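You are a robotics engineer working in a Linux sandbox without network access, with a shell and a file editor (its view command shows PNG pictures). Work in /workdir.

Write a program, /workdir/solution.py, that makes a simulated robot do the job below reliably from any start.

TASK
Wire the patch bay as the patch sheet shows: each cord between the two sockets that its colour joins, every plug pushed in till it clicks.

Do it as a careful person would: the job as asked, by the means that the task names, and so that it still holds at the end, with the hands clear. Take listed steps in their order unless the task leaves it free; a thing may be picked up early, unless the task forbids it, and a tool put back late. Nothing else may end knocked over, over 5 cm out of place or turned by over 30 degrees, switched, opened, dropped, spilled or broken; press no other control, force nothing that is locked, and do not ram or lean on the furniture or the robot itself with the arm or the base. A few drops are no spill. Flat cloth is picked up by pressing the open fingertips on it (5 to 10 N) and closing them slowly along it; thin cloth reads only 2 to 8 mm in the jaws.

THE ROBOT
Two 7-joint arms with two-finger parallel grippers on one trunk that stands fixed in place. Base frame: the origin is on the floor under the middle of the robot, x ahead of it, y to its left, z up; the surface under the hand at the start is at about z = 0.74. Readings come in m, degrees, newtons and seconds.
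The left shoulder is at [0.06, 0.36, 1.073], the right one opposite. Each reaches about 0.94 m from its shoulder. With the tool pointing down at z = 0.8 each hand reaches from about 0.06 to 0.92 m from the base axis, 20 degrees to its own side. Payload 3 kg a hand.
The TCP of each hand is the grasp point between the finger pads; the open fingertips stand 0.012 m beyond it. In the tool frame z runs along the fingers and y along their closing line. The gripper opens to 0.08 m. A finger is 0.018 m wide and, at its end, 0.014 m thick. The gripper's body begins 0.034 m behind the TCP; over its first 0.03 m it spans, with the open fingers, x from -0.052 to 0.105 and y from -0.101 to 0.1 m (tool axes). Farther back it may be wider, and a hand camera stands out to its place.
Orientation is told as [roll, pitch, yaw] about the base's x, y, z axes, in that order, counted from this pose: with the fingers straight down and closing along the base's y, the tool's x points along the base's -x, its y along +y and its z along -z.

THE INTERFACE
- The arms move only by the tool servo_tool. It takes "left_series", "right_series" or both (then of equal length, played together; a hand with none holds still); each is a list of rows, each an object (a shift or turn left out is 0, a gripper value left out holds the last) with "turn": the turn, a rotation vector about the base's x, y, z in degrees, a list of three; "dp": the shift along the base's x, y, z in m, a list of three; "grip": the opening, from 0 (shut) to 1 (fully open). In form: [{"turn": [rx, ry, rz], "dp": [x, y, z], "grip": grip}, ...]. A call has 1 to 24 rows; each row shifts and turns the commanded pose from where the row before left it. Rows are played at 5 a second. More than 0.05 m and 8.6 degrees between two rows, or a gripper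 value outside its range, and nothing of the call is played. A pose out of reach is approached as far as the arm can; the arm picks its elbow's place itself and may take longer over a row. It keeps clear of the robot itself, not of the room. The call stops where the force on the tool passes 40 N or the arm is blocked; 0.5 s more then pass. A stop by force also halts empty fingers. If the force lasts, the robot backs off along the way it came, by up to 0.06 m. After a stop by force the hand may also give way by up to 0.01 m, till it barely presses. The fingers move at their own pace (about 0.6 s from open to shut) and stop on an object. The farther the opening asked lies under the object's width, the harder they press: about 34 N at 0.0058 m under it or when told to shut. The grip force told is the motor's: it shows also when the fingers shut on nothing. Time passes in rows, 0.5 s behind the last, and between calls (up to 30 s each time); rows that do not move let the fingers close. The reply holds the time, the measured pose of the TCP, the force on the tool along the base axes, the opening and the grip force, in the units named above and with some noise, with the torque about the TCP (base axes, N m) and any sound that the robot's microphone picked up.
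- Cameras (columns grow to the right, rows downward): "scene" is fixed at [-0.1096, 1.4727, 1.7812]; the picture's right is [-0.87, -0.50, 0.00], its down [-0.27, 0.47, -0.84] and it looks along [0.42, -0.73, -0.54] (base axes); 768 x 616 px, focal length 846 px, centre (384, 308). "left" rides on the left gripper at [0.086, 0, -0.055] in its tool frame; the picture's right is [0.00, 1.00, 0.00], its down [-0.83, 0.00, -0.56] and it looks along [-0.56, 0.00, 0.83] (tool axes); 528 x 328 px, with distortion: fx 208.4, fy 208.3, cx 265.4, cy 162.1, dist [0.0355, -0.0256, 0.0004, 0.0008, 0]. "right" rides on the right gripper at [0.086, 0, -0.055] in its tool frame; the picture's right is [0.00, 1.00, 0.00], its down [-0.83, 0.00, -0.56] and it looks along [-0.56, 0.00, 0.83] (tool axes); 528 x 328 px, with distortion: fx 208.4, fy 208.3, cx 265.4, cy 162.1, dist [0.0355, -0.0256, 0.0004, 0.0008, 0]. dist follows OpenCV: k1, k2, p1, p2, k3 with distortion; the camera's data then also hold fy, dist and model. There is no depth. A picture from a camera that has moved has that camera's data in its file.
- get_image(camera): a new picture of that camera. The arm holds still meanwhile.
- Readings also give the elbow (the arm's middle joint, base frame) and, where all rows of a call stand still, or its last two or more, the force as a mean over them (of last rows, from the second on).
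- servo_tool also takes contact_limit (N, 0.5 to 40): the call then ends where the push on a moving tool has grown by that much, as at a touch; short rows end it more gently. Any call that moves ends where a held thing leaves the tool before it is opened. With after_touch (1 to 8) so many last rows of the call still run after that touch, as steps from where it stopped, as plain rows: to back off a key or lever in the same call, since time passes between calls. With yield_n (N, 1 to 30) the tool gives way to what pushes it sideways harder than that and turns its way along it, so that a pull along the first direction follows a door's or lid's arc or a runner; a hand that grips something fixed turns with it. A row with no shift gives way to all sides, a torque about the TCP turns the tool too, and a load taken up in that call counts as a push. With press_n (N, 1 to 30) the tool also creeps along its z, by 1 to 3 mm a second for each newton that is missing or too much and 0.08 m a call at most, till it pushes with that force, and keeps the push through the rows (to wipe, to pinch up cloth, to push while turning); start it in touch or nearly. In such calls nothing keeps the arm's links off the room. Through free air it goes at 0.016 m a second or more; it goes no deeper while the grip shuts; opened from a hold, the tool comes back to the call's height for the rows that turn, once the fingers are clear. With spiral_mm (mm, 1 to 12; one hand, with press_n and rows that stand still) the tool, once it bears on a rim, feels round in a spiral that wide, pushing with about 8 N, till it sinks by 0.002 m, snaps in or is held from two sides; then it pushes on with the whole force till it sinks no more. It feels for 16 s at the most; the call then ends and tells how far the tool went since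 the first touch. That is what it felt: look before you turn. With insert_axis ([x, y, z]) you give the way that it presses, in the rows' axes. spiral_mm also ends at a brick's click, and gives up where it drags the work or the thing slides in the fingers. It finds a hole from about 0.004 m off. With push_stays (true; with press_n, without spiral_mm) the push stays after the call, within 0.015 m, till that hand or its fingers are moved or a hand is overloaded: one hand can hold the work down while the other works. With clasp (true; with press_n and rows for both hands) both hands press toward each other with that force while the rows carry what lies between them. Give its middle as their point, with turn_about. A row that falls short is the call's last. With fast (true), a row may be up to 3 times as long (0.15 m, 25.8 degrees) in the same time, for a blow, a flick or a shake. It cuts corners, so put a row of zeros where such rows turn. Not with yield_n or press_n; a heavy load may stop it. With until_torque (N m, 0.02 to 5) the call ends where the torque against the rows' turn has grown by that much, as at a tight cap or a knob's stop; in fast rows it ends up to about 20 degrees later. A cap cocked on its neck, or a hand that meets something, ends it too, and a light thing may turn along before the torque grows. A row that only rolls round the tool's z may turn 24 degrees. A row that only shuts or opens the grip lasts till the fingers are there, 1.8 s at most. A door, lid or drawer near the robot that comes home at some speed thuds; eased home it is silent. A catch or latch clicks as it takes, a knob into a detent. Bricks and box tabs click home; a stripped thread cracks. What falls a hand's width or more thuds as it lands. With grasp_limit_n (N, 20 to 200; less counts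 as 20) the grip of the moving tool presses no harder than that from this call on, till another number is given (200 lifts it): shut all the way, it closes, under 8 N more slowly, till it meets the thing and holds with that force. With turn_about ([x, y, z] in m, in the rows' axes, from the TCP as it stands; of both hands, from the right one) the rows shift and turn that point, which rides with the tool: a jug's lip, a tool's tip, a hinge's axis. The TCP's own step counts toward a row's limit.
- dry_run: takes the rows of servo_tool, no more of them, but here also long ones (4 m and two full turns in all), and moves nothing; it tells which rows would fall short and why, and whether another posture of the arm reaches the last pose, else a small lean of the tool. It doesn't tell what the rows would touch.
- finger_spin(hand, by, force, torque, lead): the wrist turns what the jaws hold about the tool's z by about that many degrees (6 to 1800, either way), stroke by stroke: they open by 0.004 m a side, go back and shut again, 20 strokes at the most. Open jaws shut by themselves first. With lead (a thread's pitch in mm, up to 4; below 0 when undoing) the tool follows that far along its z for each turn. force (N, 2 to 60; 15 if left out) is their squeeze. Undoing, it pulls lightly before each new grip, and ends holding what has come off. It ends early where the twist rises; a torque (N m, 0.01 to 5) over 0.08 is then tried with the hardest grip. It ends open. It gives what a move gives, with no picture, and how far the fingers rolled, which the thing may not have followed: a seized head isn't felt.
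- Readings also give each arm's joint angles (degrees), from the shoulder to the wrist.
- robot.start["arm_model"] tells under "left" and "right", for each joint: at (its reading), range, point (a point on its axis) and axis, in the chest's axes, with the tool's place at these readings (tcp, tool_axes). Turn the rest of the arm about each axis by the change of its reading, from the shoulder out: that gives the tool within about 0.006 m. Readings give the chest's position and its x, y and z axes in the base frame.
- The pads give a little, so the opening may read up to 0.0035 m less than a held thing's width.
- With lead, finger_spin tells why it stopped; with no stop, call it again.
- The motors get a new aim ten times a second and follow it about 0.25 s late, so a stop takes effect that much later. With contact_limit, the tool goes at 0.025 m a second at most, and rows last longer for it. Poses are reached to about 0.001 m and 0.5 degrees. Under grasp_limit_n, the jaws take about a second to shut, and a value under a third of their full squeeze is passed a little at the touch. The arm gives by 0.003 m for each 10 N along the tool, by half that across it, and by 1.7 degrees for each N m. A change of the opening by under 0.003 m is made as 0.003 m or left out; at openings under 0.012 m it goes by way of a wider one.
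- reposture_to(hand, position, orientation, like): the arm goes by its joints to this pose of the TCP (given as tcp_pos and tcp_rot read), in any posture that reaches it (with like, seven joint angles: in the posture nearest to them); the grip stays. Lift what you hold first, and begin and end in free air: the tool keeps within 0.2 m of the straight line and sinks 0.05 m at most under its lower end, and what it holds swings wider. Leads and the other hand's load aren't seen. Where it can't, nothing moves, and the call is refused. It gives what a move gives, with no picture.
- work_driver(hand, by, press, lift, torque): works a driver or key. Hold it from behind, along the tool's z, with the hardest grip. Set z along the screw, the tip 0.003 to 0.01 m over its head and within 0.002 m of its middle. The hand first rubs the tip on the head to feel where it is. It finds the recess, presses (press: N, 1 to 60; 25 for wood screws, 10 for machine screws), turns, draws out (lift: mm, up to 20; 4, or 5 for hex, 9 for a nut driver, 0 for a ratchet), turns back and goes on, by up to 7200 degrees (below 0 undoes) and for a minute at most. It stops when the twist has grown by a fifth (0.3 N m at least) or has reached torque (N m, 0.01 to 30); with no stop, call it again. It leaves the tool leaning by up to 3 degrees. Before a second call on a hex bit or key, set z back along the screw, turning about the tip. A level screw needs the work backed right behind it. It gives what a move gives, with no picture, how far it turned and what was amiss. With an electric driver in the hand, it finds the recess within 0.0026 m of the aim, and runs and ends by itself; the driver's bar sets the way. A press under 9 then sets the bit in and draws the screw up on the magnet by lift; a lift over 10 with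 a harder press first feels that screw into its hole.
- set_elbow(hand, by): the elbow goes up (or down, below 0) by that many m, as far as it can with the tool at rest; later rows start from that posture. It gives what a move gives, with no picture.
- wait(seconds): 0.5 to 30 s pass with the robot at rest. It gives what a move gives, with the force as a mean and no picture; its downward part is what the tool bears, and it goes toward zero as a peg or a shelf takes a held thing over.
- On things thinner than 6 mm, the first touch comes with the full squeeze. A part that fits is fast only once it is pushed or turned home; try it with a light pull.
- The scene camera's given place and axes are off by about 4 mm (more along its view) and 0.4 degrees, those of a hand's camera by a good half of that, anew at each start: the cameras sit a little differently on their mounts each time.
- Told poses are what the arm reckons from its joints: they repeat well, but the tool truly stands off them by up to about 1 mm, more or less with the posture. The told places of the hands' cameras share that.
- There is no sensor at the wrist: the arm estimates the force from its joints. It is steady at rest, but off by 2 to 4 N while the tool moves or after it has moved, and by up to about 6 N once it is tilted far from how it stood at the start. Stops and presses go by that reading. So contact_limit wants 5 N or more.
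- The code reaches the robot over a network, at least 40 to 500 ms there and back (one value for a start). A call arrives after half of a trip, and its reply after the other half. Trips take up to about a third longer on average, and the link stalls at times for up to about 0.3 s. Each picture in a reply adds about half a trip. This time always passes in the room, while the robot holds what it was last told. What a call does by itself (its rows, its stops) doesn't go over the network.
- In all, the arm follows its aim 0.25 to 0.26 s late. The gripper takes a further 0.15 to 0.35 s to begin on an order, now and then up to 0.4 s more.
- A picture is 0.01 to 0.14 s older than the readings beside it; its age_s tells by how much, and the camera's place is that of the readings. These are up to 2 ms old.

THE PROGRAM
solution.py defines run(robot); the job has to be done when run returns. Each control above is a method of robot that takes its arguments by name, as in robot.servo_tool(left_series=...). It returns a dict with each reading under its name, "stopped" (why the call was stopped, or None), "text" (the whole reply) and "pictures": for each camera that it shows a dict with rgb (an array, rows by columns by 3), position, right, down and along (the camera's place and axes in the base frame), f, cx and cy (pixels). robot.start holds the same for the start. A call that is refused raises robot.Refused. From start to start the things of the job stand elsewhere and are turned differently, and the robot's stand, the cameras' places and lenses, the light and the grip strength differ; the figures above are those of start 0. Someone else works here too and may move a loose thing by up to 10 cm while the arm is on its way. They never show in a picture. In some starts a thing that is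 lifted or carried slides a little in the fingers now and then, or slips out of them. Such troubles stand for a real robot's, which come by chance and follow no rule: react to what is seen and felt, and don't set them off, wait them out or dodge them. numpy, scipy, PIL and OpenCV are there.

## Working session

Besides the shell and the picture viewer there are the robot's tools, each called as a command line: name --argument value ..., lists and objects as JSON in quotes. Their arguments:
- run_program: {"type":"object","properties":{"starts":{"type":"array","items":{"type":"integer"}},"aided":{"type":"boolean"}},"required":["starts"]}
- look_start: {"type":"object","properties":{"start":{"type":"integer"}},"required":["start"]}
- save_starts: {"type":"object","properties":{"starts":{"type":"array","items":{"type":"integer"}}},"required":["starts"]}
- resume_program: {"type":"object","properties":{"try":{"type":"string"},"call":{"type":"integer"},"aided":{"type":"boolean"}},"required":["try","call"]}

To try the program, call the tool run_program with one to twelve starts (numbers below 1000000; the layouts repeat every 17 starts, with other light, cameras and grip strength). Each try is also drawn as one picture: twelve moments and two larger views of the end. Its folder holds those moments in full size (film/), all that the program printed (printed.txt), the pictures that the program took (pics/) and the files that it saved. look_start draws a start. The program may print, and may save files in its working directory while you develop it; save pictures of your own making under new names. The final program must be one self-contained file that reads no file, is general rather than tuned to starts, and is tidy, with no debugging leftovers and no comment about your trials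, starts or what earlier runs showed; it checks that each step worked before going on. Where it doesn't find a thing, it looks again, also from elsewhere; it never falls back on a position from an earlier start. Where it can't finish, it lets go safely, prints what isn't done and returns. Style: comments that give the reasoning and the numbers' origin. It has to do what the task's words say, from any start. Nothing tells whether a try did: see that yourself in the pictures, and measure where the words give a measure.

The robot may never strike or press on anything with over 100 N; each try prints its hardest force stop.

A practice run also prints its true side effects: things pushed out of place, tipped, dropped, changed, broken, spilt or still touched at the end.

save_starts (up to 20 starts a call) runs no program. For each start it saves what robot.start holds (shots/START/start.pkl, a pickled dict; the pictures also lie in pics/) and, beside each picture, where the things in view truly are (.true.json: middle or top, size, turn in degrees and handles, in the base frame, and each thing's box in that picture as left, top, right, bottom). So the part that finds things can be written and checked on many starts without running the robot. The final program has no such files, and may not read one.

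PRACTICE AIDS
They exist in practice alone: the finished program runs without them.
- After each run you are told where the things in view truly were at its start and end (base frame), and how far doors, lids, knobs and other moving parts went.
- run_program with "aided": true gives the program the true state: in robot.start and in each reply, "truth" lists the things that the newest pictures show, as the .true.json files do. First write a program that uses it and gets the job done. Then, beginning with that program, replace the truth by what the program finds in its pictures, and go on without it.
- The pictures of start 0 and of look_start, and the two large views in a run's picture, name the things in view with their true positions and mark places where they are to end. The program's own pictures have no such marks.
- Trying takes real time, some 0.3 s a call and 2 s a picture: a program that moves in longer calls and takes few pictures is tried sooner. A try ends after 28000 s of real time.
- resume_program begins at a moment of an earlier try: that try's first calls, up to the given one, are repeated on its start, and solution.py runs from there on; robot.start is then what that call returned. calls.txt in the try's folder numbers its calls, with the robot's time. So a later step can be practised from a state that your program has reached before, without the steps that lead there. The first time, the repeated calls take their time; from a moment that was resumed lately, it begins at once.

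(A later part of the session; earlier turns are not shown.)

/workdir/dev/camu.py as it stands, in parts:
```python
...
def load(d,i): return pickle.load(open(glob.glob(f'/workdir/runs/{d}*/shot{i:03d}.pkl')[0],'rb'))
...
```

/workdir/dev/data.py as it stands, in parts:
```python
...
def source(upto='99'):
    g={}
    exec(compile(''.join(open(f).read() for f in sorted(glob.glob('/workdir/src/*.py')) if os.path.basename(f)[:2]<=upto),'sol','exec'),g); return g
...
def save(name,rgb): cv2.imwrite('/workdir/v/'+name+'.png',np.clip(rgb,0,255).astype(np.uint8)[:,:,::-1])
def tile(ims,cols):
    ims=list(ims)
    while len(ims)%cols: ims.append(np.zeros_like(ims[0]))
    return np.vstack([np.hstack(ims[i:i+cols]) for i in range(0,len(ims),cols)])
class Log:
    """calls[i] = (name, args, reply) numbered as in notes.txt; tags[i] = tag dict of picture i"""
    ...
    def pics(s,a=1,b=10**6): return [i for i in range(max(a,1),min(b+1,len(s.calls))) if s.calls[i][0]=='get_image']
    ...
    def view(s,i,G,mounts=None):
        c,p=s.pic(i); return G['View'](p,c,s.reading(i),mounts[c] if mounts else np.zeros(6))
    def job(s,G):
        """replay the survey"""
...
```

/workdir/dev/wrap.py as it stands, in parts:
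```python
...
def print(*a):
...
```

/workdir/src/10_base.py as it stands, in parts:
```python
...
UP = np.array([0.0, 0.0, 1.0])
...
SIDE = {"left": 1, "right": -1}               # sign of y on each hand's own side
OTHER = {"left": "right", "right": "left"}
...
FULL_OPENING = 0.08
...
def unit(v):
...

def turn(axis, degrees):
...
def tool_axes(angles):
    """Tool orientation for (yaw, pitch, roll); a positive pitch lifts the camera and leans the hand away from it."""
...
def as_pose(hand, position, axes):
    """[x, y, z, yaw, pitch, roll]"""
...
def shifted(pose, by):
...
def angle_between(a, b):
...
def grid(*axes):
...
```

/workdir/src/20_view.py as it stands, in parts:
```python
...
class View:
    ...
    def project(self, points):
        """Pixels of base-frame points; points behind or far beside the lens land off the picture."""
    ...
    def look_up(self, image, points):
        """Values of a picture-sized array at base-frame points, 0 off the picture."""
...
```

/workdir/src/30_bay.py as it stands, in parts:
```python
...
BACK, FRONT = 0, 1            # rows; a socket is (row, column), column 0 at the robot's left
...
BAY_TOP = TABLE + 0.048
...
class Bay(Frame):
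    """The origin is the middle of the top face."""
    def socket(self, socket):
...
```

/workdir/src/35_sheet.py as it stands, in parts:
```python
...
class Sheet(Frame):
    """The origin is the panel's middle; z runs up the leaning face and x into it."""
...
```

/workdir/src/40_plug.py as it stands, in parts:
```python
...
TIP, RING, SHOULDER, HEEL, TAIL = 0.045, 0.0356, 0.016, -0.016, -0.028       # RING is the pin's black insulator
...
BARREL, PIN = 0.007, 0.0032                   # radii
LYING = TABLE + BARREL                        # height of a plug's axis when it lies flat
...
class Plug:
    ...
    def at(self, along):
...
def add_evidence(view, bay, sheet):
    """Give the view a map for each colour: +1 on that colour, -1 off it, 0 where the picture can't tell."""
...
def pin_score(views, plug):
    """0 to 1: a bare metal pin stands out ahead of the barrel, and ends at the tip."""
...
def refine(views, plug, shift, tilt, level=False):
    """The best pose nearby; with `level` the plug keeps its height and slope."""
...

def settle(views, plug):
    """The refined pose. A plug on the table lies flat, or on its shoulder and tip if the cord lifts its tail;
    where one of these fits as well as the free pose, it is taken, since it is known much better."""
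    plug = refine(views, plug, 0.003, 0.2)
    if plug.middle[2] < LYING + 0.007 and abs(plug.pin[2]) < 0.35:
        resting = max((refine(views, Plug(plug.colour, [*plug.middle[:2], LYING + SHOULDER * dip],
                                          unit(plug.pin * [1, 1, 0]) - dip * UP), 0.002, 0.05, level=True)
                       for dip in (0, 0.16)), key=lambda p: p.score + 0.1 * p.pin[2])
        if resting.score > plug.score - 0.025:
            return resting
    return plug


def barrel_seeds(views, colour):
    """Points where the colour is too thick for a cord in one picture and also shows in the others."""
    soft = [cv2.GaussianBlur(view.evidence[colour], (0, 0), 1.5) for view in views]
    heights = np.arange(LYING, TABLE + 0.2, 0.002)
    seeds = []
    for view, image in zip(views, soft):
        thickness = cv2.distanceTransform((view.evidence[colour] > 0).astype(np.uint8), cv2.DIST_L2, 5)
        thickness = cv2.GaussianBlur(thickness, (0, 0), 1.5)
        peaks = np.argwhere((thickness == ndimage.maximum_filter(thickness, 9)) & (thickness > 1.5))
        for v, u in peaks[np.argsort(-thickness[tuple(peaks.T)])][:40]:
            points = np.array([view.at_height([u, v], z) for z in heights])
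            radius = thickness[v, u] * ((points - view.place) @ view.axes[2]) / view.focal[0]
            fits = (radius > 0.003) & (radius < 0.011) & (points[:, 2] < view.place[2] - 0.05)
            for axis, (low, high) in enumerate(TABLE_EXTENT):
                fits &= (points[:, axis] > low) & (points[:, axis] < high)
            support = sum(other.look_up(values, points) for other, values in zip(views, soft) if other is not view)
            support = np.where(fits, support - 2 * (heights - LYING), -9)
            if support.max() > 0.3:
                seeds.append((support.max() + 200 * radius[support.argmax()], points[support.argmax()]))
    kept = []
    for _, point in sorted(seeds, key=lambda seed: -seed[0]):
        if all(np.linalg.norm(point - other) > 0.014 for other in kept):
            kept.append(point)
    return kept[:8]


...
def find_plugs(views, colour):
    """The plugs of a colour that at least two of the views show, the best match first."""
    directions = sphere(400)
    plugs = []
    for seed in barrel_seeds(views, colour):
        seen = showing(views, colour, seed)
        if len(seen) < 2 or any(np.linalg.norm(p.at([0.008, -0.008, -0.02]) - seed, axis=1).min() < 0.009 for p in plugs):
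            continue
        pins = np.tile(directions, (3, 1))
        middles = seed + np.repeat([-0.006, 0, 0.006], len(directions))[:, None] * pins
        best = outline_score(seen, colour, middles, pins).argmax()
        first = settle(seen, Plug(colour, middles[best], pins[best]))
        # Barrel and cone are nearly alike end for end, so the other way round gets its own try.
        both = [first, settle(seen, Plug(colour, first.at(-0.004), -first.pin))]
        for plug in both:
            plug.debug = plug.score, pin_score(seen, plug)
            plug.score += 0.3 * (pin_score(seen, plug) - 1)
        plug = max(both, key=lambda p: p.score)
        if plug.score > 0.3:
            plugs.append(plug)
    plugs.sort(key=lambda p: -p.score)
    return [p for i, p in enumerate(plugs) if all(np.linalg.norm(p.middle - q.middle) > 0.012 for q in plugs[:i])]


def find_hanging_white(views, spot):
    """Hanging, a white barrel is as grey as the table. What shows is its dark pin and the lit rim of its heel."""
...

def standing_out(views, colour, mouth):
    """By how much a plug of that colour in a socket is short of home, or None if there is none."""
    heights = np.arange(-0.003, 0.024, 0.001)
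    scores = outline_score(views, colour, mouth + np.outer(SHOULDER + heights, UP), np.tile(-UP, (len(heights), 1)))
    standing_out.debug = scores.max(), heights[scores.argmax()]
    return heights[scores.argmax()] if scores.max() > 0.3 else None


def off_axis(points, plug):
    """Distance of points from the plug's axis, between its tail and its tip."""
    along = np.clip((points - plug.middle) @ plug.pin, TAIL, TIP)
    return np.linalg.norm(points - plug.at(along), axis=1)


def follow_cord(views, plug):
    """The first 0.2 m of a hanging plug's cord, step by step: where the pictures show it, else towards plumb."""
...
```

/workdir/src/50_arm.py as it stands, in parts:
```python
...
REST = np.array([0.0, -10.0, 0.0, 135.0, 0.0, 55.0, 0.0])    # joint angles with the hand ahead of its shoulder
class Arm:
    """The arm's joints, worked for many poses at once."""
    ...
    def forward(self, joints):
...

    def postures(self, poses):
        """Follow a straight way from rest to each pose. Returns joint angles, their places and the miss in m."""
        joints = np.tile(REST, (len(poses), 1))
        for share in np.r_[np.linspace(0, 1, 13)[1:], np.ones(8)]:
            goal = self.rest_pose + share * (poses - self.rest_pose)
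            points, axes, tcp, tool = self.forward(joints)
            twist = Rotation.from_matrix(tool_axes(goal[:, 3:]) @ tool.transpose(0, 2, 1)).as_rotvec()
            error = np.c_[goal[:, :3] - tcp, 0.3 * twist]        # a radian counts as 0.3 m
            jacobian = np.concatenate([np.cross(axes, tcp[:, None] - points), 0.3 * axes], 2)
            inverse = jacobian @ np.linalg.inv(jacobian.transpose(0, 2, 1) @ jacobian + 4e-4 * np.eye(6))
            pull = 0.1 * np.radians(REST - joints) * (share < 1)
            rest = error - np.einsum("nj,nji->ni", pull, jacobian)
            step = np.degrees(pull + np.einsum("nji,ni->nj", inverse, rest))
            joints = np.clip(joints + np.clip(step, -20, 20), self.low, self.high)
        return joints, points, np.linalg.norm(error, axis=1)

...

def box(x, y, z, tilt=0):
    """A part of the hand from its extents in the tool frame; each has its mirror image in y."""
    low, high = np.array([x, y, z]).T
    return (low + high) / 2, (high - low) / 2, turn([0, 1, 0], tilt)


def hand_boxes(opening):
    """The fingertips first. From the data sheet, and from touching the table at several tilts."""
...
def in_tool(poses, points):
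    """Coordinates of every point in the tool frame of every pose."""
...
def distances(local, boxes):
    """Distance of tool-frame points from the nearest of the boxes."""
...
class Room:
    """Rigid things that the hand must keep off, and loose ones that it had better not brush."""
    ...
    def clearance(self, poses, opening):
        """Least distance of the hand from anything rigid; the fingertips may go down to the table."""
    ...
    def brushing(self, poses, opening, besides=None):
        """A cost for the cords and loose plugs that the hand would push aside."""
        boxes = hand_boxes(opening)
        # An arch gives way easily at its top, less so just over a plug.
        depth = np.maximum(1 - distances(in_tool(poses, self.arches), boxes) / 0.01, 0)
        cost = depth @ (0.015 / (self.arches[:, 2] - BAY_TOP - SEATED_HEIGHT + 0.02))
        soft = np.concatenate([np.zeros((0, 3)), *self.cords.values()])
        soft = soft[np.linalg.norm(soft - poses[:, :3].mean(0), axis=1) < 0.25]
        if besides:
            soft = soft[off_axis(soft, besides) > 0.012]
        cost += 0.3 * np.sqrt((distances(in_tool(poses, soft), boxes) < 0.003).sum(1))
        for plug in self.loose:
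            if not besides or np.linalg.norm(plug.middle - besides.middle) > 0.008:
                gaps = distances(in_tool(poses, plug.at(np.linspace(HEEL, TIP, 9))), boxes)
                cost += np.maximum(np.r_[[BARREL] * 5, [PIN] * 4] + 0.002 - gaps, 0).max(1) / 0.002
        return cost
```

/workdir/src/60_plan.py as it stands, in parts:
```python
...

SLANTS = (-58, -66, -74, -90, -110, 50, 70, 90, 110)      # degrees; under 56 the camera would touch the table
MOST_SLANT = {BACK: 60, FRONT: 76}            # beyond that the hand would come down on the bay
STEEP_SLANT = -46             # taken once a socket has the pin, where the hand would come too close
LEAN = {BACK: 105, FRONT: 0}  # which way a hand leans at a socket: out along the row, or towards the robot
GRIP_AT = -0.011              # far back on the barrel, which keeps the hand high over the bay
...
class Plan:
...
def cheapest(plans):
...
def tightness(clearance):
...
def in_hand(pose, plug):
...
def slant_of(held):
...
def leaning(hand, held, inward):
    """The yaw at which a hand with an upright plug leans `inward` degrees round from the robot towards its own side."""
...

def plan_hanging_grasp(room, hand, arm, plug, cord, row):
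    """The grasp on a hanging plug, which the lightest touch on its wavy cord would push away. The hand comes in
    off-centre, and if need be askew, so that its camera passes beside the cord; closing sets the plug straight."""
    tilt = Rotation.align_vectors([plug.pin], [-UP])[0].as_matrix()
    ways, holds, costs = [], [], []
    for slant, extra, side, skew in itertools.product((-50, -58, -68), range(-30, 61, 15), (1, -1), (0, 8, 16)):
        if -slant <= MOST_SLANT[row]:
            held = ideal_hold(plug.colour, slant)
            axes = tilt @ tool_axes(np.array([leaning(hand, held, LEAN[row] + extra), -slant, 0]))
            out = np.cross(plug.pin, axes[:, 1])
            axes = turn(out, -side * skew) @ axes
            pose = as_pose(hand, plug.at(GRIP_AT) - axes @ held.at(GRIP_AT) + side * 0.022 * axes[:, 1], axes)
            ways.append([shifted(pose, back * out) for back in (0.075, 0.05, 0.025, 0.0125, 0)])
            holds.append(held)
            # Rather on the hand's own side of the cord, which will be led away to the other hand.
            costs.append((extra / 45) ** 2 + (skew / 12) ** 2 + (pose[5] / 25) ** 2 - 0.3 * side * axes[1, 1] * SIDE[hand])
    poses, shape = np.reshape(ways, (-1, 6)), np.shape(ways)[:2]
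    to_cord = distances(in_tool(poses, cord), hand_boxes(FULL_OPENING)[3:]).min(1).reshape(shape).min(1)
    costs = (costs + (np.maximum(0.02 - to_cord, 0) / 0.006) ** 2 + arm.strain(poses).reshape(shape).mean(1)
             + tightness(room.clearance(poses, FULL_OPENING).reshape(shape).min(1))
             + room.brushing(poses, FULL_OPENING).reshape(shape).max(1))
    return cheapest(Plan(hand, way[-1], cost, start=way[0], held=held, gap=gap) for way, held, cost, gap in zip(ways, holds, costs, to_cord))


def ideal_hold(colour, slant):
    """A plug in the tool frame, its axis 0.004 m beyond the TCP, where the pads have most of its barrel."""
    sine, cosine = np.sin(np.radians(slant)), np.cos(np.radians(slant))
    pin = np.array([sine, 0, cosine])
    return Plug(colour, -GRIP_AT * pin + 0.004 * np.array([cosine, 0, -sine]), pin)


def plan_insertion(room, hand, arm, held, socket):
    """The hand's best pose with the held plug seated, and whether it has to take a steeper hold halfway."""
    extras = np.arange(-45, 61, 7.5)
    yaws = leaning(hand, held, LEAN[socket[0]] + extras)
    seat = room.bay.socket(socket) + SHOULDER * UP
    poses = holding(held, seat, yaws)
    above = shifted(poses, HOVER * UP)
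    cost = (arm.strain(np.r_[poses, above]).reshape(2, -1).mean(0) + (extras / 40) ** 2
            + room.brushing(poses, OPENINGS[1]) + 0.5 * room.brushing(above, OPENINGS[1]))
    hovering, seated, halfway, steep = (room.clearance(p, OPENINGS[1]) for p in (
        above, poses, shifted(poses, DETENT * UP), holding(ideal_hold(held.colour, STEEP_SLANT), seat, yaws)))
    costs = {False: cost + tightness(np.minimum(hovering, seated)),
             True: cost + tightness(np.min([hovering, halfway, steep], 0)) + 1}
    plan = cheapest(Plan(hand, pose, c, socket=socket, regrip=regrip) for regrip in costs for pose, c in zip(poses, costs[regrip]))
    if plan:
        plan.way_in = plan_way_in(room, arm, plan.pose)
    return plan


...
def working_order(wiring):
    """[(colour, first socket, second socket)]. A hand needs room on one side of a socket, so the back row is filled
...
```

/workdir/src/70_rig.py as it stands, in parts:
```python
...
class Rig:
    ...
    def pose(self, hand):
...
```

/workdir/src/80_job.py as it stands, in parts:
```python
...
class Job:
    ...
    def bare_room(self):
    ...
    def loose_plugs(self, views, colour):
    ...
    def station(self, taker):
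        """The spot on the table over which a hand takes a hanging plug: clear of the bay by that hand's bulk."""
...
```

View /workdir/v/m.png

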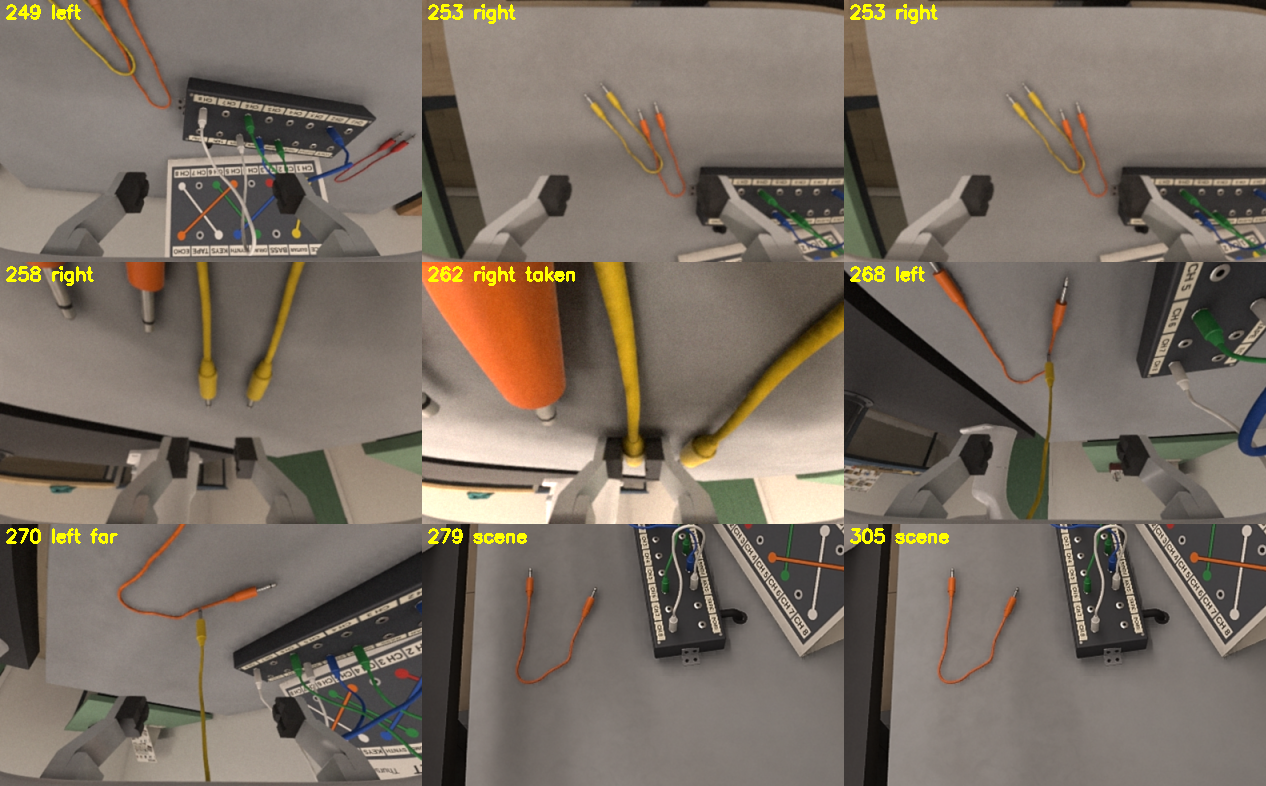

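```bash
cd /workdir && cat dev/o9.py && cat > dev/w4.py <<'E'
from data import *
G=source(); G['note']=lambda *a:None
ims=[]
for run,idx in [('016_start3',(517,519)),('016_start13',(247,249,498)),('016_start11',(331,333))]:
    L=Log(run); j=L.job(G)
    for i in idx:
        if L.calls[i][0]!='get_image': continue
        v=L.view(i,G,j.rig.mounts); c=v.project(j.bay.socket((0,5))*.5+j.bay.socket((1,7))*.5+[0,0,.02])
        k=3.5; im=cv2.warpAffine(v.rgb,np.array([[1/k,0,c[0]-60],[0,1/k,c[1]-50]]),(420,350),flags=cv2.WARP_INVERSE_MAP|cv2.INTER_CUBIC)
        ims.append(im[::-1,::-1]*1.2)
save('m',tile(ims,3))
E
python dev/w4.py
```

```text
from data import *
G=source('60'); globals().update({k:v for k,v in G.items() if not k.startswith('__')})
lay,wiring=pickle.load(open('dev/lay.pkl','rb'))
order=working_order(wiring)
for SL in map(float,sys.argv[1].split(',')):
  print('slant',SL)
  for s in map(int,sys.argv[2:]):
    o,y,so,sy=lay[s]; bay=Bay(*o,y); sheet=Sheet(*so,sy,30); st=pickle.load(open(f'shots/{s}/start.pkl','rb'))
    arms={h:Arm(st,h) for h in SIDE}; seated={}; out=[]
    for c,a,b in order:
        hs=['left','right'][::1 if a[1]<4 else -1]
        for h,k,inw in zip(hs,(a,b),(90,0)):
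            held=ideal_hold(c,SL,.005); T=inw+np.arange(-45,61,7.5); room=Room(bay,sheet,seated)
            P=holding(held,bay.socket(k)+(SHOULDER+DETENT)*UP,leaning(h,held,T),0); A=shifted(P,.05*UP)
            cl=np.minimum(room.clearance(P,.021),room.clearance(A,.021)); sn=np.maximum(arms[h].strain(P),arms[h].strain(A)); br=room.brushing(P,.021); seated[k]=c
            cost=tightness(cl)+sn+br+((T-inw)/60)**2; i=cost.argmin()
            out.append(f"{h[0].upper()}{'bf'[k[0]]}{k[1]+1}"+(f"@{T[i]:3.0f} {1e3*cl[i]:2.0f}/{sn[i]:.0f}/{br[i]:.0f}" if np.isfinite(cost[i]) else ' ----------'))
    print(f'{s:2d}',o[:2].round(2),'|'.join(out))
```

View /workdir/v/m.png

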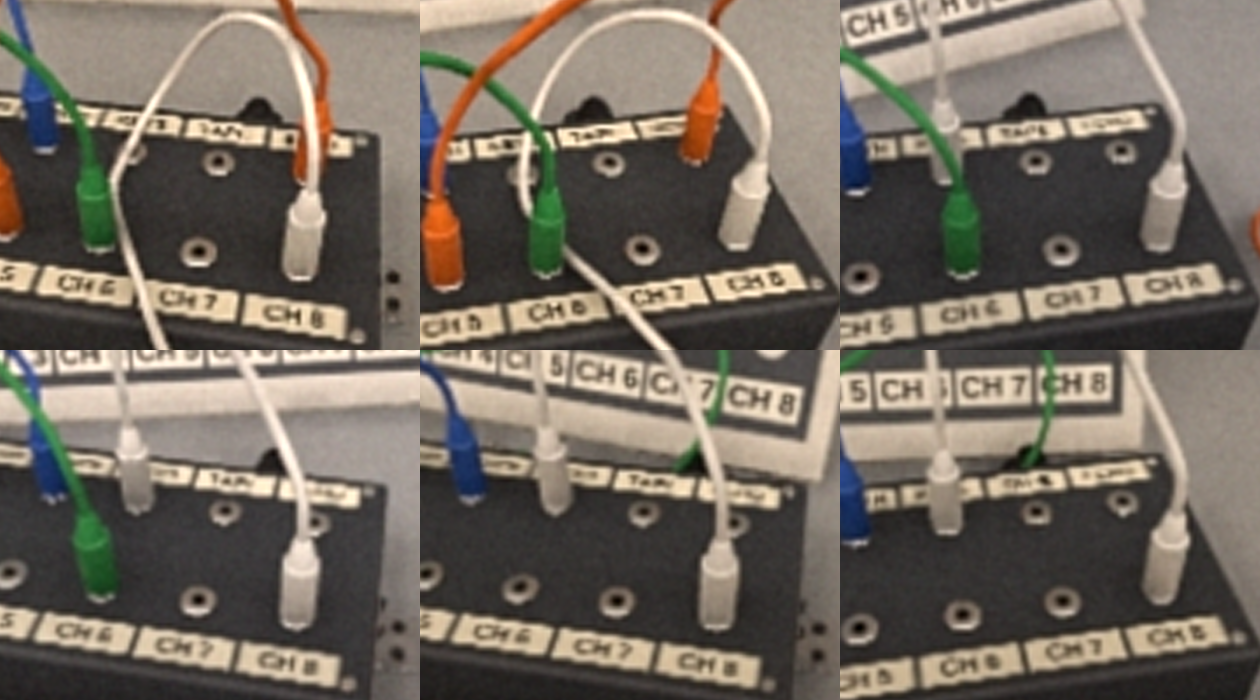

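```bash
cd /workdir && cat > dev/o9.py <<'E'
from data import *
G=source('60'); globals().update({k:v for k,v in G.items() if not k.startswith('__')})
lay,wiring=pickle.load(open('dev/lay.pkl','rb'))
order=working_order(wiring)
for SL in map(float,sys.argv[1].split(',')):
  print('slant',SL)
  for s in map(int,sys.argv[2:]):
    o,y,so,sy=lay[s]; bay=Bay(*o,y); sheet=Sheet(*so,sy,30); st=pickle.load(open(f'shots/{s}/start.pkl','rb'))
    arms={h:Arm(st,h) for h in SIDE}; seated={}; out=[]
    for c,a,b in order:
        for h,k in zip(['left','right'][::1 if a[1]<4 else -1],(a,b)):
            held=ideal_hold(c,SL); room=Room(bay,sheet,seated); p=plan_insertion(room,h,arms[h],held,k); seated[k]=c
            out.append(f"{h[0].upper()}{'bf'[k[0]]}{k[1]+1}"+(f"@{p.pose[3]:4.0f} {p.cost:3.1f}{'r' if p.regrip else ' '}" if p else ' ---------'))
    print(f'{s:2d}','|'.join(out))
E
python dev/o9.py -58,-66,-74 0 3 8 11 13
```

```text
slant -58.0
 0 Lb4@  90 1.3 |Rf6@ 165 1.1 |Rb5@ -60 1.6 |Lf2@-158 1.7 |Rb6@ -75 1.3 |Lf8@-165 1.1 |Lb2@  68 1.3r|Rf1@ 172 1.1 |Lb1@  68 0.3 |Rf3@ 188 1.6 |Rb8@ -75 0.3 |Lf5@-188 2.7 
 3 Lb4@  90 1.2 |Rf6@ 158 1.4 |Rb5@ -68 1.6 |Lf2@-158 1.3 |Rb6@ -75 1.2 |Lf8@-172 0.7 |Lb2@  68 1.3r|Rf1@ 165 1.2 |Lb1@  68 0.3 |Rf3@ 188 2.1 |Rb8@ -68 0.2 |Lf5@-188 1.8 
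 8 Lb4@  90 1.3 |Rf6@ 158 1.6 |Rb5@ -60 1.4 |Lf2@-165 1.2 |Rb6@ -75 1.3 |Lf8@-172 0.7 |Lb2@  68 1.3r|Rf1@ 165 1.4 |Lb1@  68 0.3 |Rf3@ 188 2.3 |Rb8@ -68 0.3 |Lf5@-188 1.7 
11 Lb4@  68 1.4 |Rf6@ 158 1.5 |Rb5@ -68 1.8 |Lf2@-158 1.3 |Rb6@ -75 1.3 |Lf8@-165 0.8 |Lb2@  68 1.4r|Rf1@ 165 1.3 |Lb1@  68 0.3 |Rf3@ 188 2.1 |Rb8@ -90 0.6 |Lf5@-188 1.9 
13 Lb4@  90 1.3 |Rf6@ 165 1.0 |Rb5@ -60 1.4 |Lf2@-150 1.9 |Rb6@ -75 1.3 |Lf8@-165 1.2 |Lb2@  98 2.6r|Rf1@ 172 1.5 |Lb1@  98 3.6r|Rf3@ 188 1.4 |Rb8@ -68 0.3 |Lf5@-180 3.0 
slant -66.0
 0 Lb4@  68 2.1r|Rf6@ 165 1.2 |Rb5@ -68 2.9r|Lf2@-158 1.8 |Rb6@ -68 2.0r|Lf8@-165 1.2 |Lb2@  75 2.0r|Rf1@ 172 1.0 |Lb1@  68 0.3 |Rf3@ 188 1.6 |Rb8@ -75 0.3 |Lf5@-180 2.7 
 3 Lb4@  75 2.1r|Rf6@ 158 1.6 |Rb5@ -68 2.9r|Lf2@-158 1.4 |Rb6@ -68 2.0r|Lf8@-172 0.8 |Lb2@  75 2.0r|Rf1@ 172 1.3 |Lb1@  75 0.3 |Rf3@ 188 2.1 |Rb8@ -68 0.3 |Lf5@-188 1.9 
 8 Lb4@  68 2.1r|Rf6@ 158 1.7 |Rb5@ -60 2.1r|Lf2@-165 1.3 |Rb6@ -68 2.0r|Lf8@-172 0.8 |Lb2@  75 2.1r|Rf1@ 172 1.5 |Lb1@  68 0.3 |Rf3@ 188 2.4 |Rb8@ -68 0.3 |Lf5@-188 1.7 
11 Lb4@  68 2.1r|Rf6@ 158 1.6 |Rb5 ---------|Lf2@-165 1.4 |Rb6@ -82 2.2r|Lf8@-165 0.9 |Lb2@  68 2.1r|Rf1@ 172 1.4 |Lb1@  68 0.3 |Rf3@ 188 2.1 |Rb8@ -90 0.9 |Lf5@-188 1.9 
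13 Lb4@  90 2.4r|Rf6@ 165 1.1 |Rb5@ -60 2.2r|Lf2@-158 2.0 |Rb6@ -68 2.1r|Lf8@-165 1.3 |Lb2@  98 3.4r|Rf1@ 172 1.5 |Lb1@  98 3.6r|Rf3@ 188 1.4 |Rb8@ -68 0.4 |Lf5@-180 2.9 
slant -74.0
 0 Lb4 ---------|Rf6@ 165 1.4 |Rb5 ---------|Lf2@-165 2.1 |Rb6 ---------|Lf8@-165 1.3 |Lb2 ---------|Rf1@ 172 1.1 |Lb1@  75 0.3 |Rf3@ 188 1.7 |Rb8@ -82 0.5 |Lf5@-180 2.6 
 3 Lb4 ---------|Rf6@ 165 1.8 |Rb5 ---------|Lf2@-165 1.6 |Rb6 ---------|Lf8@-172 0.9 |Lb2 ---------|Rf1@ 172 1.4 |Lb1@  75 0.3 |Rf3@ 188 2.2 |Rb8@ -75 0.3 |Lf5@-188 2.0 
 8 Lb4 ---------|Rf6@ 165 1.9 |Rb5 ---------|Lf2@-165 1.5 |Rb6 ---------|Lf8@-172 0.9 |Lb2 ---------|Rf1@ 172 1.5 |Lb1@  75 0.4 |Rf3@ 180 2.4 |Rb8@ -75 0.3 |Lf5@-188 1.8 
11 Lb4 ---------|Rf6@ 165 1.7 |Rb5 ---------|Lf2@-165 1.6 |Rb6 ---------|Lf8@-172 1.0 |Lb2 ---------|Rf1@ 172 1.4 |Lb1@  75 0.4 |Rf3@ 188 2.1 |Rb8@ -98 1.0 |Lf5@-188 1.9 
13 Lb4 ---------|Rf6@ 165 1.3 |Rb5 ---------|Lf2@-165 2.2 |Rb6 ---------|Lf8@-165 1.4 |Lb2 ---------|Rf1@ 180 1.6 |Lb1 ---------|Rf3@ 188 1.6 |Rb8@ -75 0.5 |Lf5@-180 2.9 
```

```bash
cd /workdir && cp -r src old/src_016 && cat > dev/w5.py <<'E'
# table plugs: tilt of free and resting fits against the truth
from data import *
import re
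G=source(); G['note']=lambda *a:None; globals().update({k:v for k,v in G.items() if not k.startswith('__')})
rec=[]
def spy(views,plug):
    plug=refine(views,plug,0.003,0.2); r=None
    if plug.middle[2]<LYING+0.007 and abs(plug.pin[2])<0.35:
        r=[refine(views,Plug(plug.colour,[*plug.middle[:2],LYING+SHOULDER*d],unit(plug.pin*[1,1,0])-d*UP),0.002,0.05,level=True) for d in (0,0.16)]
    return plug,r
for run in sys.argv[1:]:
    L=Log(run); j=L.job(G)
    for l in open(L.dir+'/notes.txt'):
        m=re.match(r'#(\d+) t\d+ pick (\w+)',l)
        if not m: continue
        i=int(m[1]); a=L.pics(i-8,i)[-2:]; vs=[L.view(k,G,j.rig.mounts) for k in a]
        for v in vs: add_evidence(v,j.bay,j.sheet)
        for p in find_plugs(vs,m[2])[:2]:
            t=[t for t in L.calls[i][2]['truth'] if t['name']==m[2]+' cord plug' and np.linalg.norm(t['centre']-p.at(.008))<.01]
            f,r=spy(vs,p)
            print(run[-2:],m[2],'true',t and (t[0]['tilt'],t[0]['centre'][2]),'free %.0f z%.4f %.3f'%(angle_between(f.pin,-UP),f.middle[2],f.score),r and ['%.3f'%(x.score-f.score) for x in r], t and 'along %.1f'%(1e3*(t[0]['centre']-r[0].at(.008))@r[0].pin) if r else '')
E
python dev/w5.py 016_start3 016_start11 016_start13 016_start0
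```

```text
t3 green true (90, 0.747) free 92 z0.7480 0.871 ['-0.003', '-0.018'] along 2.1
t3 green true (90, 0.747) free 93 z0.7483 0.869 ['-0.005', '-0.019'] along 2.8
t3 blue true (90, 0.747) free 91 z0.7490 0.843 ['-0.008', '-0.004'] along 0.9
t3 blue true (90, 0.747) free 92 z0.7491 0.834 ['-0.009', '-0.008'] along 0.8
t3 white true (90, 0.747) free 88 z0.7471 0.900 ['-0.001', '-0.023'] along 2.8
t3 white true (90, 0.747) free 91 z0.7468 0.891 ['-0.001', '-0.038'] along 2.6
t3 yellow true [] free 88 z0.7480 0.781 ['-0.004', '-0.007'] []
t3 yellow true [] free 87 z0.7480 0.781 ['-0.001', '-0.011'] []
t3 red true (90, 0.747) free 88 z0.7473 0.842 ['-0.000', '-0.016'] along 2.0
t3 red true (90, 0.747) free 87 z0.7477 0.843 ['-0.003', '-0.013'] along 2.3
t3 orange true (90, 0.747) free 86 z0.7489 0.795 ['-0.008', '-0.003'] along 1.4
t3 orange true (90, 0.747) free 86 z0.7485 0.807 ['-0.008', '-0.005'] along 1.4
11 green true (90, 0.747) free 88 z0.7487 0.856 ['-0.006', '-0.008'] along 1.4
11 green true (90, 0.747) free 88 z0.7490 0.850 ['-0.009', '-0.008'] along 2.2
11 blue true (90, 0.747) free 86 z0.7507 0.839 ['-0.020', '-0.001'] along 0.7
11 blue true (90, 0.747) free 87 z0.7503 0.845 ['-0.013', '-0.001'] along 0.7
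11 white true (90, 0.747) free 93 z0.7488 0.900 ['-0.006', '-0.013'] along 1.4
11 white true (90, 0.747) free 93 z0.7490 0.889 ['-0.006', '-0.010'] along 1.9
11 yellow true [] free 85 z0.7483 0.800 ['-0.007', '-0.010'] []
11 yellow true [] free 85 z0.7478 0.791 ['-0.006', '-0.009'] []
13 green true (90, 0.747) free 90 z0.7469 0.871 ['0.001', '-0.025'] along 2.6
13 green true (90, 0.747) free 91 z0.7477 0.867 ['-0.001', '-0.016'] along 3.0
13 blue true (90, 0.747) free 90 z0.7462 0.795 ['-0.002', '-0.024'] along 3.3
13 blue true (90, 0.747) free 90 z0.7464 0.802 ['-0.001', '-0.030'] along 2.9
13 white true (90, 0.747) free 91 z0.7494 0.879 ['-0.011', '-0.010'] along 1.9
13 white true (90, 0.747) free 88 z0.7489 0.873 ['-0.010', '-0.006'] along 1.3
13 yellow true [] free 88 z0.7471 0.778 ['-0.001', '-0.022'] []
13 yellow true [] free 88 z0.7471 0.764 ['-0.001', '-0.020'] []
13 red true (90, 0.747) free 88 z0.7500 0.840 ['-0.020', '-0.003'] along 2.2
13 red true (90, 0.747) free 87 z0.7484 0.831 ['-0.005', '-0.008'] along 2.4
13 orange true (90, 0.747) free 94 z0.7479 0.896 ['-0.002', '-0.011'] along 0.2
13 orange true (90, 0.747) free 90 z0.7499 0.819 ['-0.006', '-0.005'] along -0.2
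t0 green true (90, 0.747) free 90 z0.7479 0.868 ['-0.002', '-0.014'] along 1.8
t0 green true (90, 0.747) free 91 z0.7479 0.861 ['-0.001', '-0.018'] along 1.6
t0 blue true (90, 0.747) free 92 z0.7471 0.813 ['-0.001', '-0.027'] along 0.9
t0 blue true (90, 0.747) free 93 z0.7474 0.819 ['-0.003', '-0.024'] along 1.2
```

```bash
cd /workdir && python - <<'E'
import re
def sub(path, old, new):
    s=open(path).read(); assert s.count(old)==1,(path,old[:50],s.count(old)); open(path,'w').write(s.replace(old,new))
def between(path,a,b,new):
    s=open(path).read(); i=s.index(a); j=s.index(b,i) if b else len(s); open(path,'w').write(s[:i]+new+s[j:])
P='src/40_plug.py'
between(P,'def settle(','def barrel_seeds','''def settle(views, plug):
    """The refined pose; flat on the table if that fits about as well, since two pictures tell a slope only to 5 degrees."""
    plug = refine(views, plug, 0.003, 0.2)
    if plug.middle[2] < LYING + 0.007 and abs(plug.pin[2]) < 0.35:
        flat = refine(views, Plug(plug.colour, [*plug.middle[:2], LYING], plug.pin * [1, 1, 0]), 0.002, 0.05, level=True)
        if flat.score > plug.score - 0.035:
            return flat
    return plug


''')
sub(P,'            plug.debug = plug.score, pin_score(seen, plug)\n','')
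between(P,'def standing_out(','def off_axis','''def plug_shows(view, colour, mouth):
    """Whether the foot of a barrel of that colour stands right on a socket. White is judged higher up, where it has
    the dark case behind it instead of the socket's ring."""
    near = unit((view.place - mouth) * [1, 1, 0])
    heights = np.linspace(0.002, 0.007, 4) + 0.011 * (colour == "white")
    face = grid([0.9 * BARREL], [-0.003, 0, 0.003], heights) @ np.array([near, np.cross(UP, near), UP])
    return view.look_up(view.evidence[colour], mouth + face).mean() > 0.2


''')
P='src/50_arm.py'
between(P,'    def postures(','def box(','''    def towards(self, joints, goals, pull=0.0):
        """One step of the least joint motion, as the arm takes it. Returns joint angles, their places and the miss in m."""
        points, axes, tcp, tool = self.forward(joints)
        twist = Rotation.from_matrix(tool_axes(goals[:, 3:]) @ tool.transpose(0, 2, 1)).as_rotvec()
        error = np.c_[goals[:, :3] - tcp, 0.3 * twist]            # a radian counts as 0.3 m
        jacobian = np.concatenate([np.cross(axes, tcp[:, None] - points), 0.3 * axes], 2)
        inverse = jacobian @ np.linalg.inv(jacobian.transpose(0, 2, 1) @ jacobian + 2e-4 * np.eye(6))
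        to_rest = pull * np.radians(REST - joints)
        step = to_rest + np.einsum("nji,ni->nj", inverse, error - np.einsum("nj,nji->ni", to_rest, jacobian))
        return np.clip(joints + np.clip(np.degrees(step), -20, 20), self.low, self.high), points, np.linalg.norm(error, axis=1)

    def postures(self, poses):
        """The plain posture for each pose, reached straight from rest."""
        joints = np.tile(REST, (len(poses), 1))
        for share in np.r_[np.linspace(0, 1, 13)[1:], np.ones(8)]:
            joints, points, miss = self.towards(joints, self.rest_pose + share * (poses - self.rest_pose), 0.1 * (share < 1))
        return joints, points, miss

    def cramp(self, joints):
        """0 for an easy posture, growing near the joints' limits."""
        margin = np.minimum(joints - self.low, self.high - joints)
        margin[:, 3] = np.minimum(margin[:, 3], joints[:, 3] - 35)        # the elbow is straight at 27 degrees
        return (np.maximum(1 - margin / 25, 0) ** 2).sum(1) * 4

    def strain(self, poses):
        """A cost for each pose, infinite where it is out of reach or the wrist's bulk would come down on the bay."""
        joints, points, miss = self.postures(poses)
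        cost = self.cramp(joints) + (joints[:, 4] / 100) ** 2
        return np.where((miss < 0.003) & (points[:, 4, 2] > BAY_TOP + 0.085), cost, np.inf)

    def best_turn(self, joints, here, goal):
        """The pose to pass halfway. Pitched through the line of the forearm, the wrist would bend over backwards, where
        it has only 33 degrees; a swerve in yaw takes it round that line instead."""
        swerves = np.array([0, 20, -20, 40, -40, 60, -60])
        halfway = (here + goal) / 2 + np.outer(swerves, [0, 0, 0, 1, 0, 0])
        joints, worst = np.tile(joints, (len(swerves), 1)), 0
        for goals in np.r_[np.linspace(here, halfway, 16), np.linspace(halfway, goal, 16)]:
            joints, _, miss = self.towards(self.towards(joints, goals)[0], goals)
            worst = np.maximum(worst, self.cramp(joints) + 100 * miss + np.maximum(1 - joints[:, 5] / 12, 0) ** 2)
        return halfway[np.argmin(worst + 5 * (joints[:, 5] < 0) + (swerves / 50) ** 2)]


''')
P='src/60_plan.py'
sub(P,'''SLANTS = (-58, -66, -74, -90, -110, 50, 70, 90, 110)      # degrees; under 56 the camera would touch the table
MOST_SLANT = {BACK: 60, FRONT: 76}            # beyond that the hand would come down on the bay
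''','''GOOD_SLANTS = (-58, -66, -74)                 # under 56 the camera would touch the table, over 76 the hand the bay
SLANTS = (*GOOD_SLANTS, -90, 50, 70, 90, 110)  # the others serve only to lift the cord
''')
between(P,'def plan_hanging_grasp(','def ideal_hold','''def plan_hanging_grasp(room, hand, arm, plug, cord, row, slants):
    """The grasp on a hanging plug, which the lightest touch on its wavy cord would push away. The hand comes in
    off-centre, and if need be askew, so that its camera passes beside the cord; closing sets the plug straight.
    The cord has to pass on the side of the other hand, or it would later be led across the camera and hook on it."""
    tilt, side = Rotation.align_vectors([plug.pin], [-UP])[0].as_matrix(), SIDE[hand]
    ways, holds, costs = [], [], []
    for slant, extra, offset, skew in itertools.product(slants, range(-30, 61, 15), (0.008, 0.015, 0.022), (0, 8, 16)):
        held = ideal_hold(plug.colour, slant)
        axes = tilt @ tool_axes(np.array([leaning(hand, held, LEAN[row] + extra), -slant, 0]))
        out = np.cross(plug.pin, axes[:, 1])
        axes = turn(out, side * skew) @ axes
        level = axes[:, 1] - plug.pin * axes[2, 1] / plug.pin[2]      # the way that a finger pushes the hanging plug
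        pose = as_pose(hand, plug.at(GRIP_AT + 0.002) - axes @ held.at(GRIP_AT) - side * offset * level, axes)
        ways.append([shifted(pose, back * out) for back in (0.075, 0.05, 0.025, 0.0125, 0)])
        holds.append(held)
        costs.append(0.5 * slants[slant] + (extra / 45) ** 2 + (offset / 0.025) ** 2 + (skew / 12) ** 2 + (pose[5] / 25) ** 2)
    poses, shape = np.reshape(ways, (-1, 6)), np.shape(ways)[:2]
    local = in_tool(poses, cord)
    local[..., 1] = np.maximum(side * local[..., 1], 0)
    gaps = distances(local, hand_boxes(FULL_OPENING)[3:]).min(1).reshape(shape).min(1)
    costs = (costs + np.where(gaps < 0.005, np.inf, (np.maximum(0.02 - gaps, 0) / 0.005) ** 2)
             + arm.strain(poses).reshape(shape).mean(1) + tightness(room.clearance(poses, FULL_OPENING).reshape(shape).min(1))
             + room.brushing(poses, FULL_OPENING).reshape(shape).max(1))
    return cheapest(Plan(hand, way[-1], cost, start=way[0], held=held, gap=gap) for way, held, cost, gap in zip(ways, holds, costs, gaps))


''')
sub(P,'''    extras = np.arange(-45, 61, 7.5)
''','''    if not GOOD_SLANTS[-1] - 5 < slant_of(held) < 0:
        return None
    extras = np.arange(-45, 61, 7.5)
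''')
P='src/50_arm.py'
sub(P,"np.r_[[BARREL] * 5, [PIN] * 4] + 0.002 - gaps, 0).max(1) / 0.002","np.r_[[BARREL] * 5, [PIN] * 4] + 0.003 - gaps, 0).max(1) / 0.002")
E
cat > dev/h4.py <<'E'
# the hanging planner on logged cases
from data import *
import re
G=source('70'); G['note']=lambda *a:None; exec(open('old/src_016/80_job.py').read(),G); globals().update({k:v for k,v in G.items() if not k.startswith('__')})
for run in sys.argv[1:]:
    L=Log(run); j=L.job(G); order={c:(a,b) for c,a,b in working_order(j.wiring)}
    for l in open(L.dir+'/notes.txt'):
        if m:=re.match(r'#(\d+) t\d+ pick (\w+)',l): col=m[2]
        if not (m:=re.match(r'#(\d+) t\d+ take (\w+)',l)): continue
        i=int(m[1]); h=m[2]; a,b=order[col]; lead='left' if a[1]<4 else 'right'; j.goals={lead:a,OTHER[lead]:b}
        j.seated={s:c for c in list(order)[:list(order).index(col)] for s in order[c]}
        vs=[L.view(k,G,j.rig.mounts) for k in L.pics(i-4,i)[-2:]]
        for v in vs: add_evidence(v,j.bay,j.sheet)
        p=find_hanging_white(vs,j.station(h)+.07*UP) if col=='white' else j.loose_plugs(vs,col)[0]
        room=j.bare_room(); arm=j.rig.arms[h]
        sl={s:q.cost for s in GOOD_SLANTS if (q:=plan_insertion(room,h,arm,ideal_hold(col,s),j.goals[h]))}
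        g=plan_hanging_grasp(room,h,arm,p,follow_cord(vs,p),j.goals[h][0],sl)
        print(run[-2:],i,col,h,j.goals[h],'tilt %.0f'%angle_between(p.pin,-UP),g and (np.round(g.pose[3:]),round(slant_of(g.held)),'off %.0f gap %.0f cost %.1f'%(1e3*in_hand(g.pose,p).at(GRIP_AT)[1],g.gap*1e3,g.cost)))
E
python dev/h4.py 016_start3 016_start11 016_start13 016_start0
```

```text
t3 46 green left (0, 3) tilt 31 (array([ 56.,  72., -34.]), -58, 'off 9 gap 24 cost 5.5')
t3 68 green right (1, 5) tilt 20 (array([168.,  45., -13.]), -66, 'off -22 gap 17 cost 4.0')
t3 84 green right (1, 5) tilt 19 (array([155.,  41., -13.]), -58, 'off -15 gap 18 cost 2.6')
t3 145 blue right (0, 4) tilt 13 (array([-78.,  68.,  13.]), -66, 'off -8 gap 18 cost 3.6')
t3 205 white right (0, 5) tilt 2 (array([-91.,  68.,  -1.]), -66, 'off -22 gap 16 cost 3.3')
t3 281 yellow left (0, 1) tilt 2 (array([92., 59.,  3.]), -58, 'off 22 gap 16 cost 3.0')
t3 349 red right (1, 2) tilt 3 (array([154.,  75., -11.]), -74, 'off -8 gap 31 cost 2.7')
t3 391 red left (0, 0) tilt 14 None
t3 461 orange left (1, 4) tilt 3 (array([-161.,   77.,    4.]), -74, 'off 8 gap 19 cost 2.4')
11 46 green right (1, 5) tilt 3 (array([145.,  71.,  -6.]), -74, 'off -8 gap 28 cost 2.2')
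11 106 blue right (0, 4) tilt 13 (array([-100.,   47.,  -12.]), -58, 'off -22 gap 20 cost 3.1')
11 167 blue left (1, 1) tilt 14 (array([-136.,   54.,   16.]), -66, 'off 8 gap 21 cost 2.3')
11 231 blue left (1, 1) tilt 15 (array([-147.,   73.,    3.]), -58, 'off 8 gap 22 cost 1.9')
11 292 white right (0, 5) tilt 3 (array([-97.,  66.,  -7.]), -66, 'off -22 gap 17 cost 3.5')
11 354 yellow left (0, 1) tilt 2 (array([94., 59.,  4.]), -58, 'off 22 gap 19 cost 2.8')
13 54 green left (0, 3) tilt 20 (array([ 79.,  73., -11.]), -66, 'off 9 gap 25 cost 4.3')
13 113 blue right (0, 4) tilt 13 (array([-66.,  53.,  -7.]), -58, 'off -22 gap 17 cost 4.3')
13 133 blue left (1, 1) tilt 13 (array([-154.,   48.,   14.]), -58, 'off 22 gap 21 cost 3.4')
13 192 white right (0, 5) tilt 2 (array([-95.,  66.,  -5.]), -66, 'off -22 gap 15 cost 4.5')
13 210 white right (0, 5) tilt 2 (array([-89.,  68.,   1.]), -66, 'off -8 gap 15 cost 3.7')
13 270 yellow left (0, 1) tilt 5 (array([97., 58.,  9.]), -58, 'off 22 gap 17 cost 3.7')
13 330 red right (1, 2) tilt 2 (array([173.,  74.,   9.]), -74, 'off -8 gap 31 cost 2.0')
13 348 red right (1, 2) tilt 3 (array([154.,  74., -12.]), -74, 'off -8 gap 30 cost 2.1')
13 391 red left (0, 0) tilt 12 None
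13 457 orange left (1, 4) tilt 6 (array([-172.,   61.,   -7.]), -66, 'off 8 gap 21 cost 2.8')
t0 47 green left (0, 3) tilt 27 (array([24., 40., 11.]), -66, 'off 15 gap 14 cost 4.9')
t0 107 blue left (1, 1) tilt 10 (array([-152.,   70.,   -3.]), -74, 'off 8 gap 13 cost 4.9')
```

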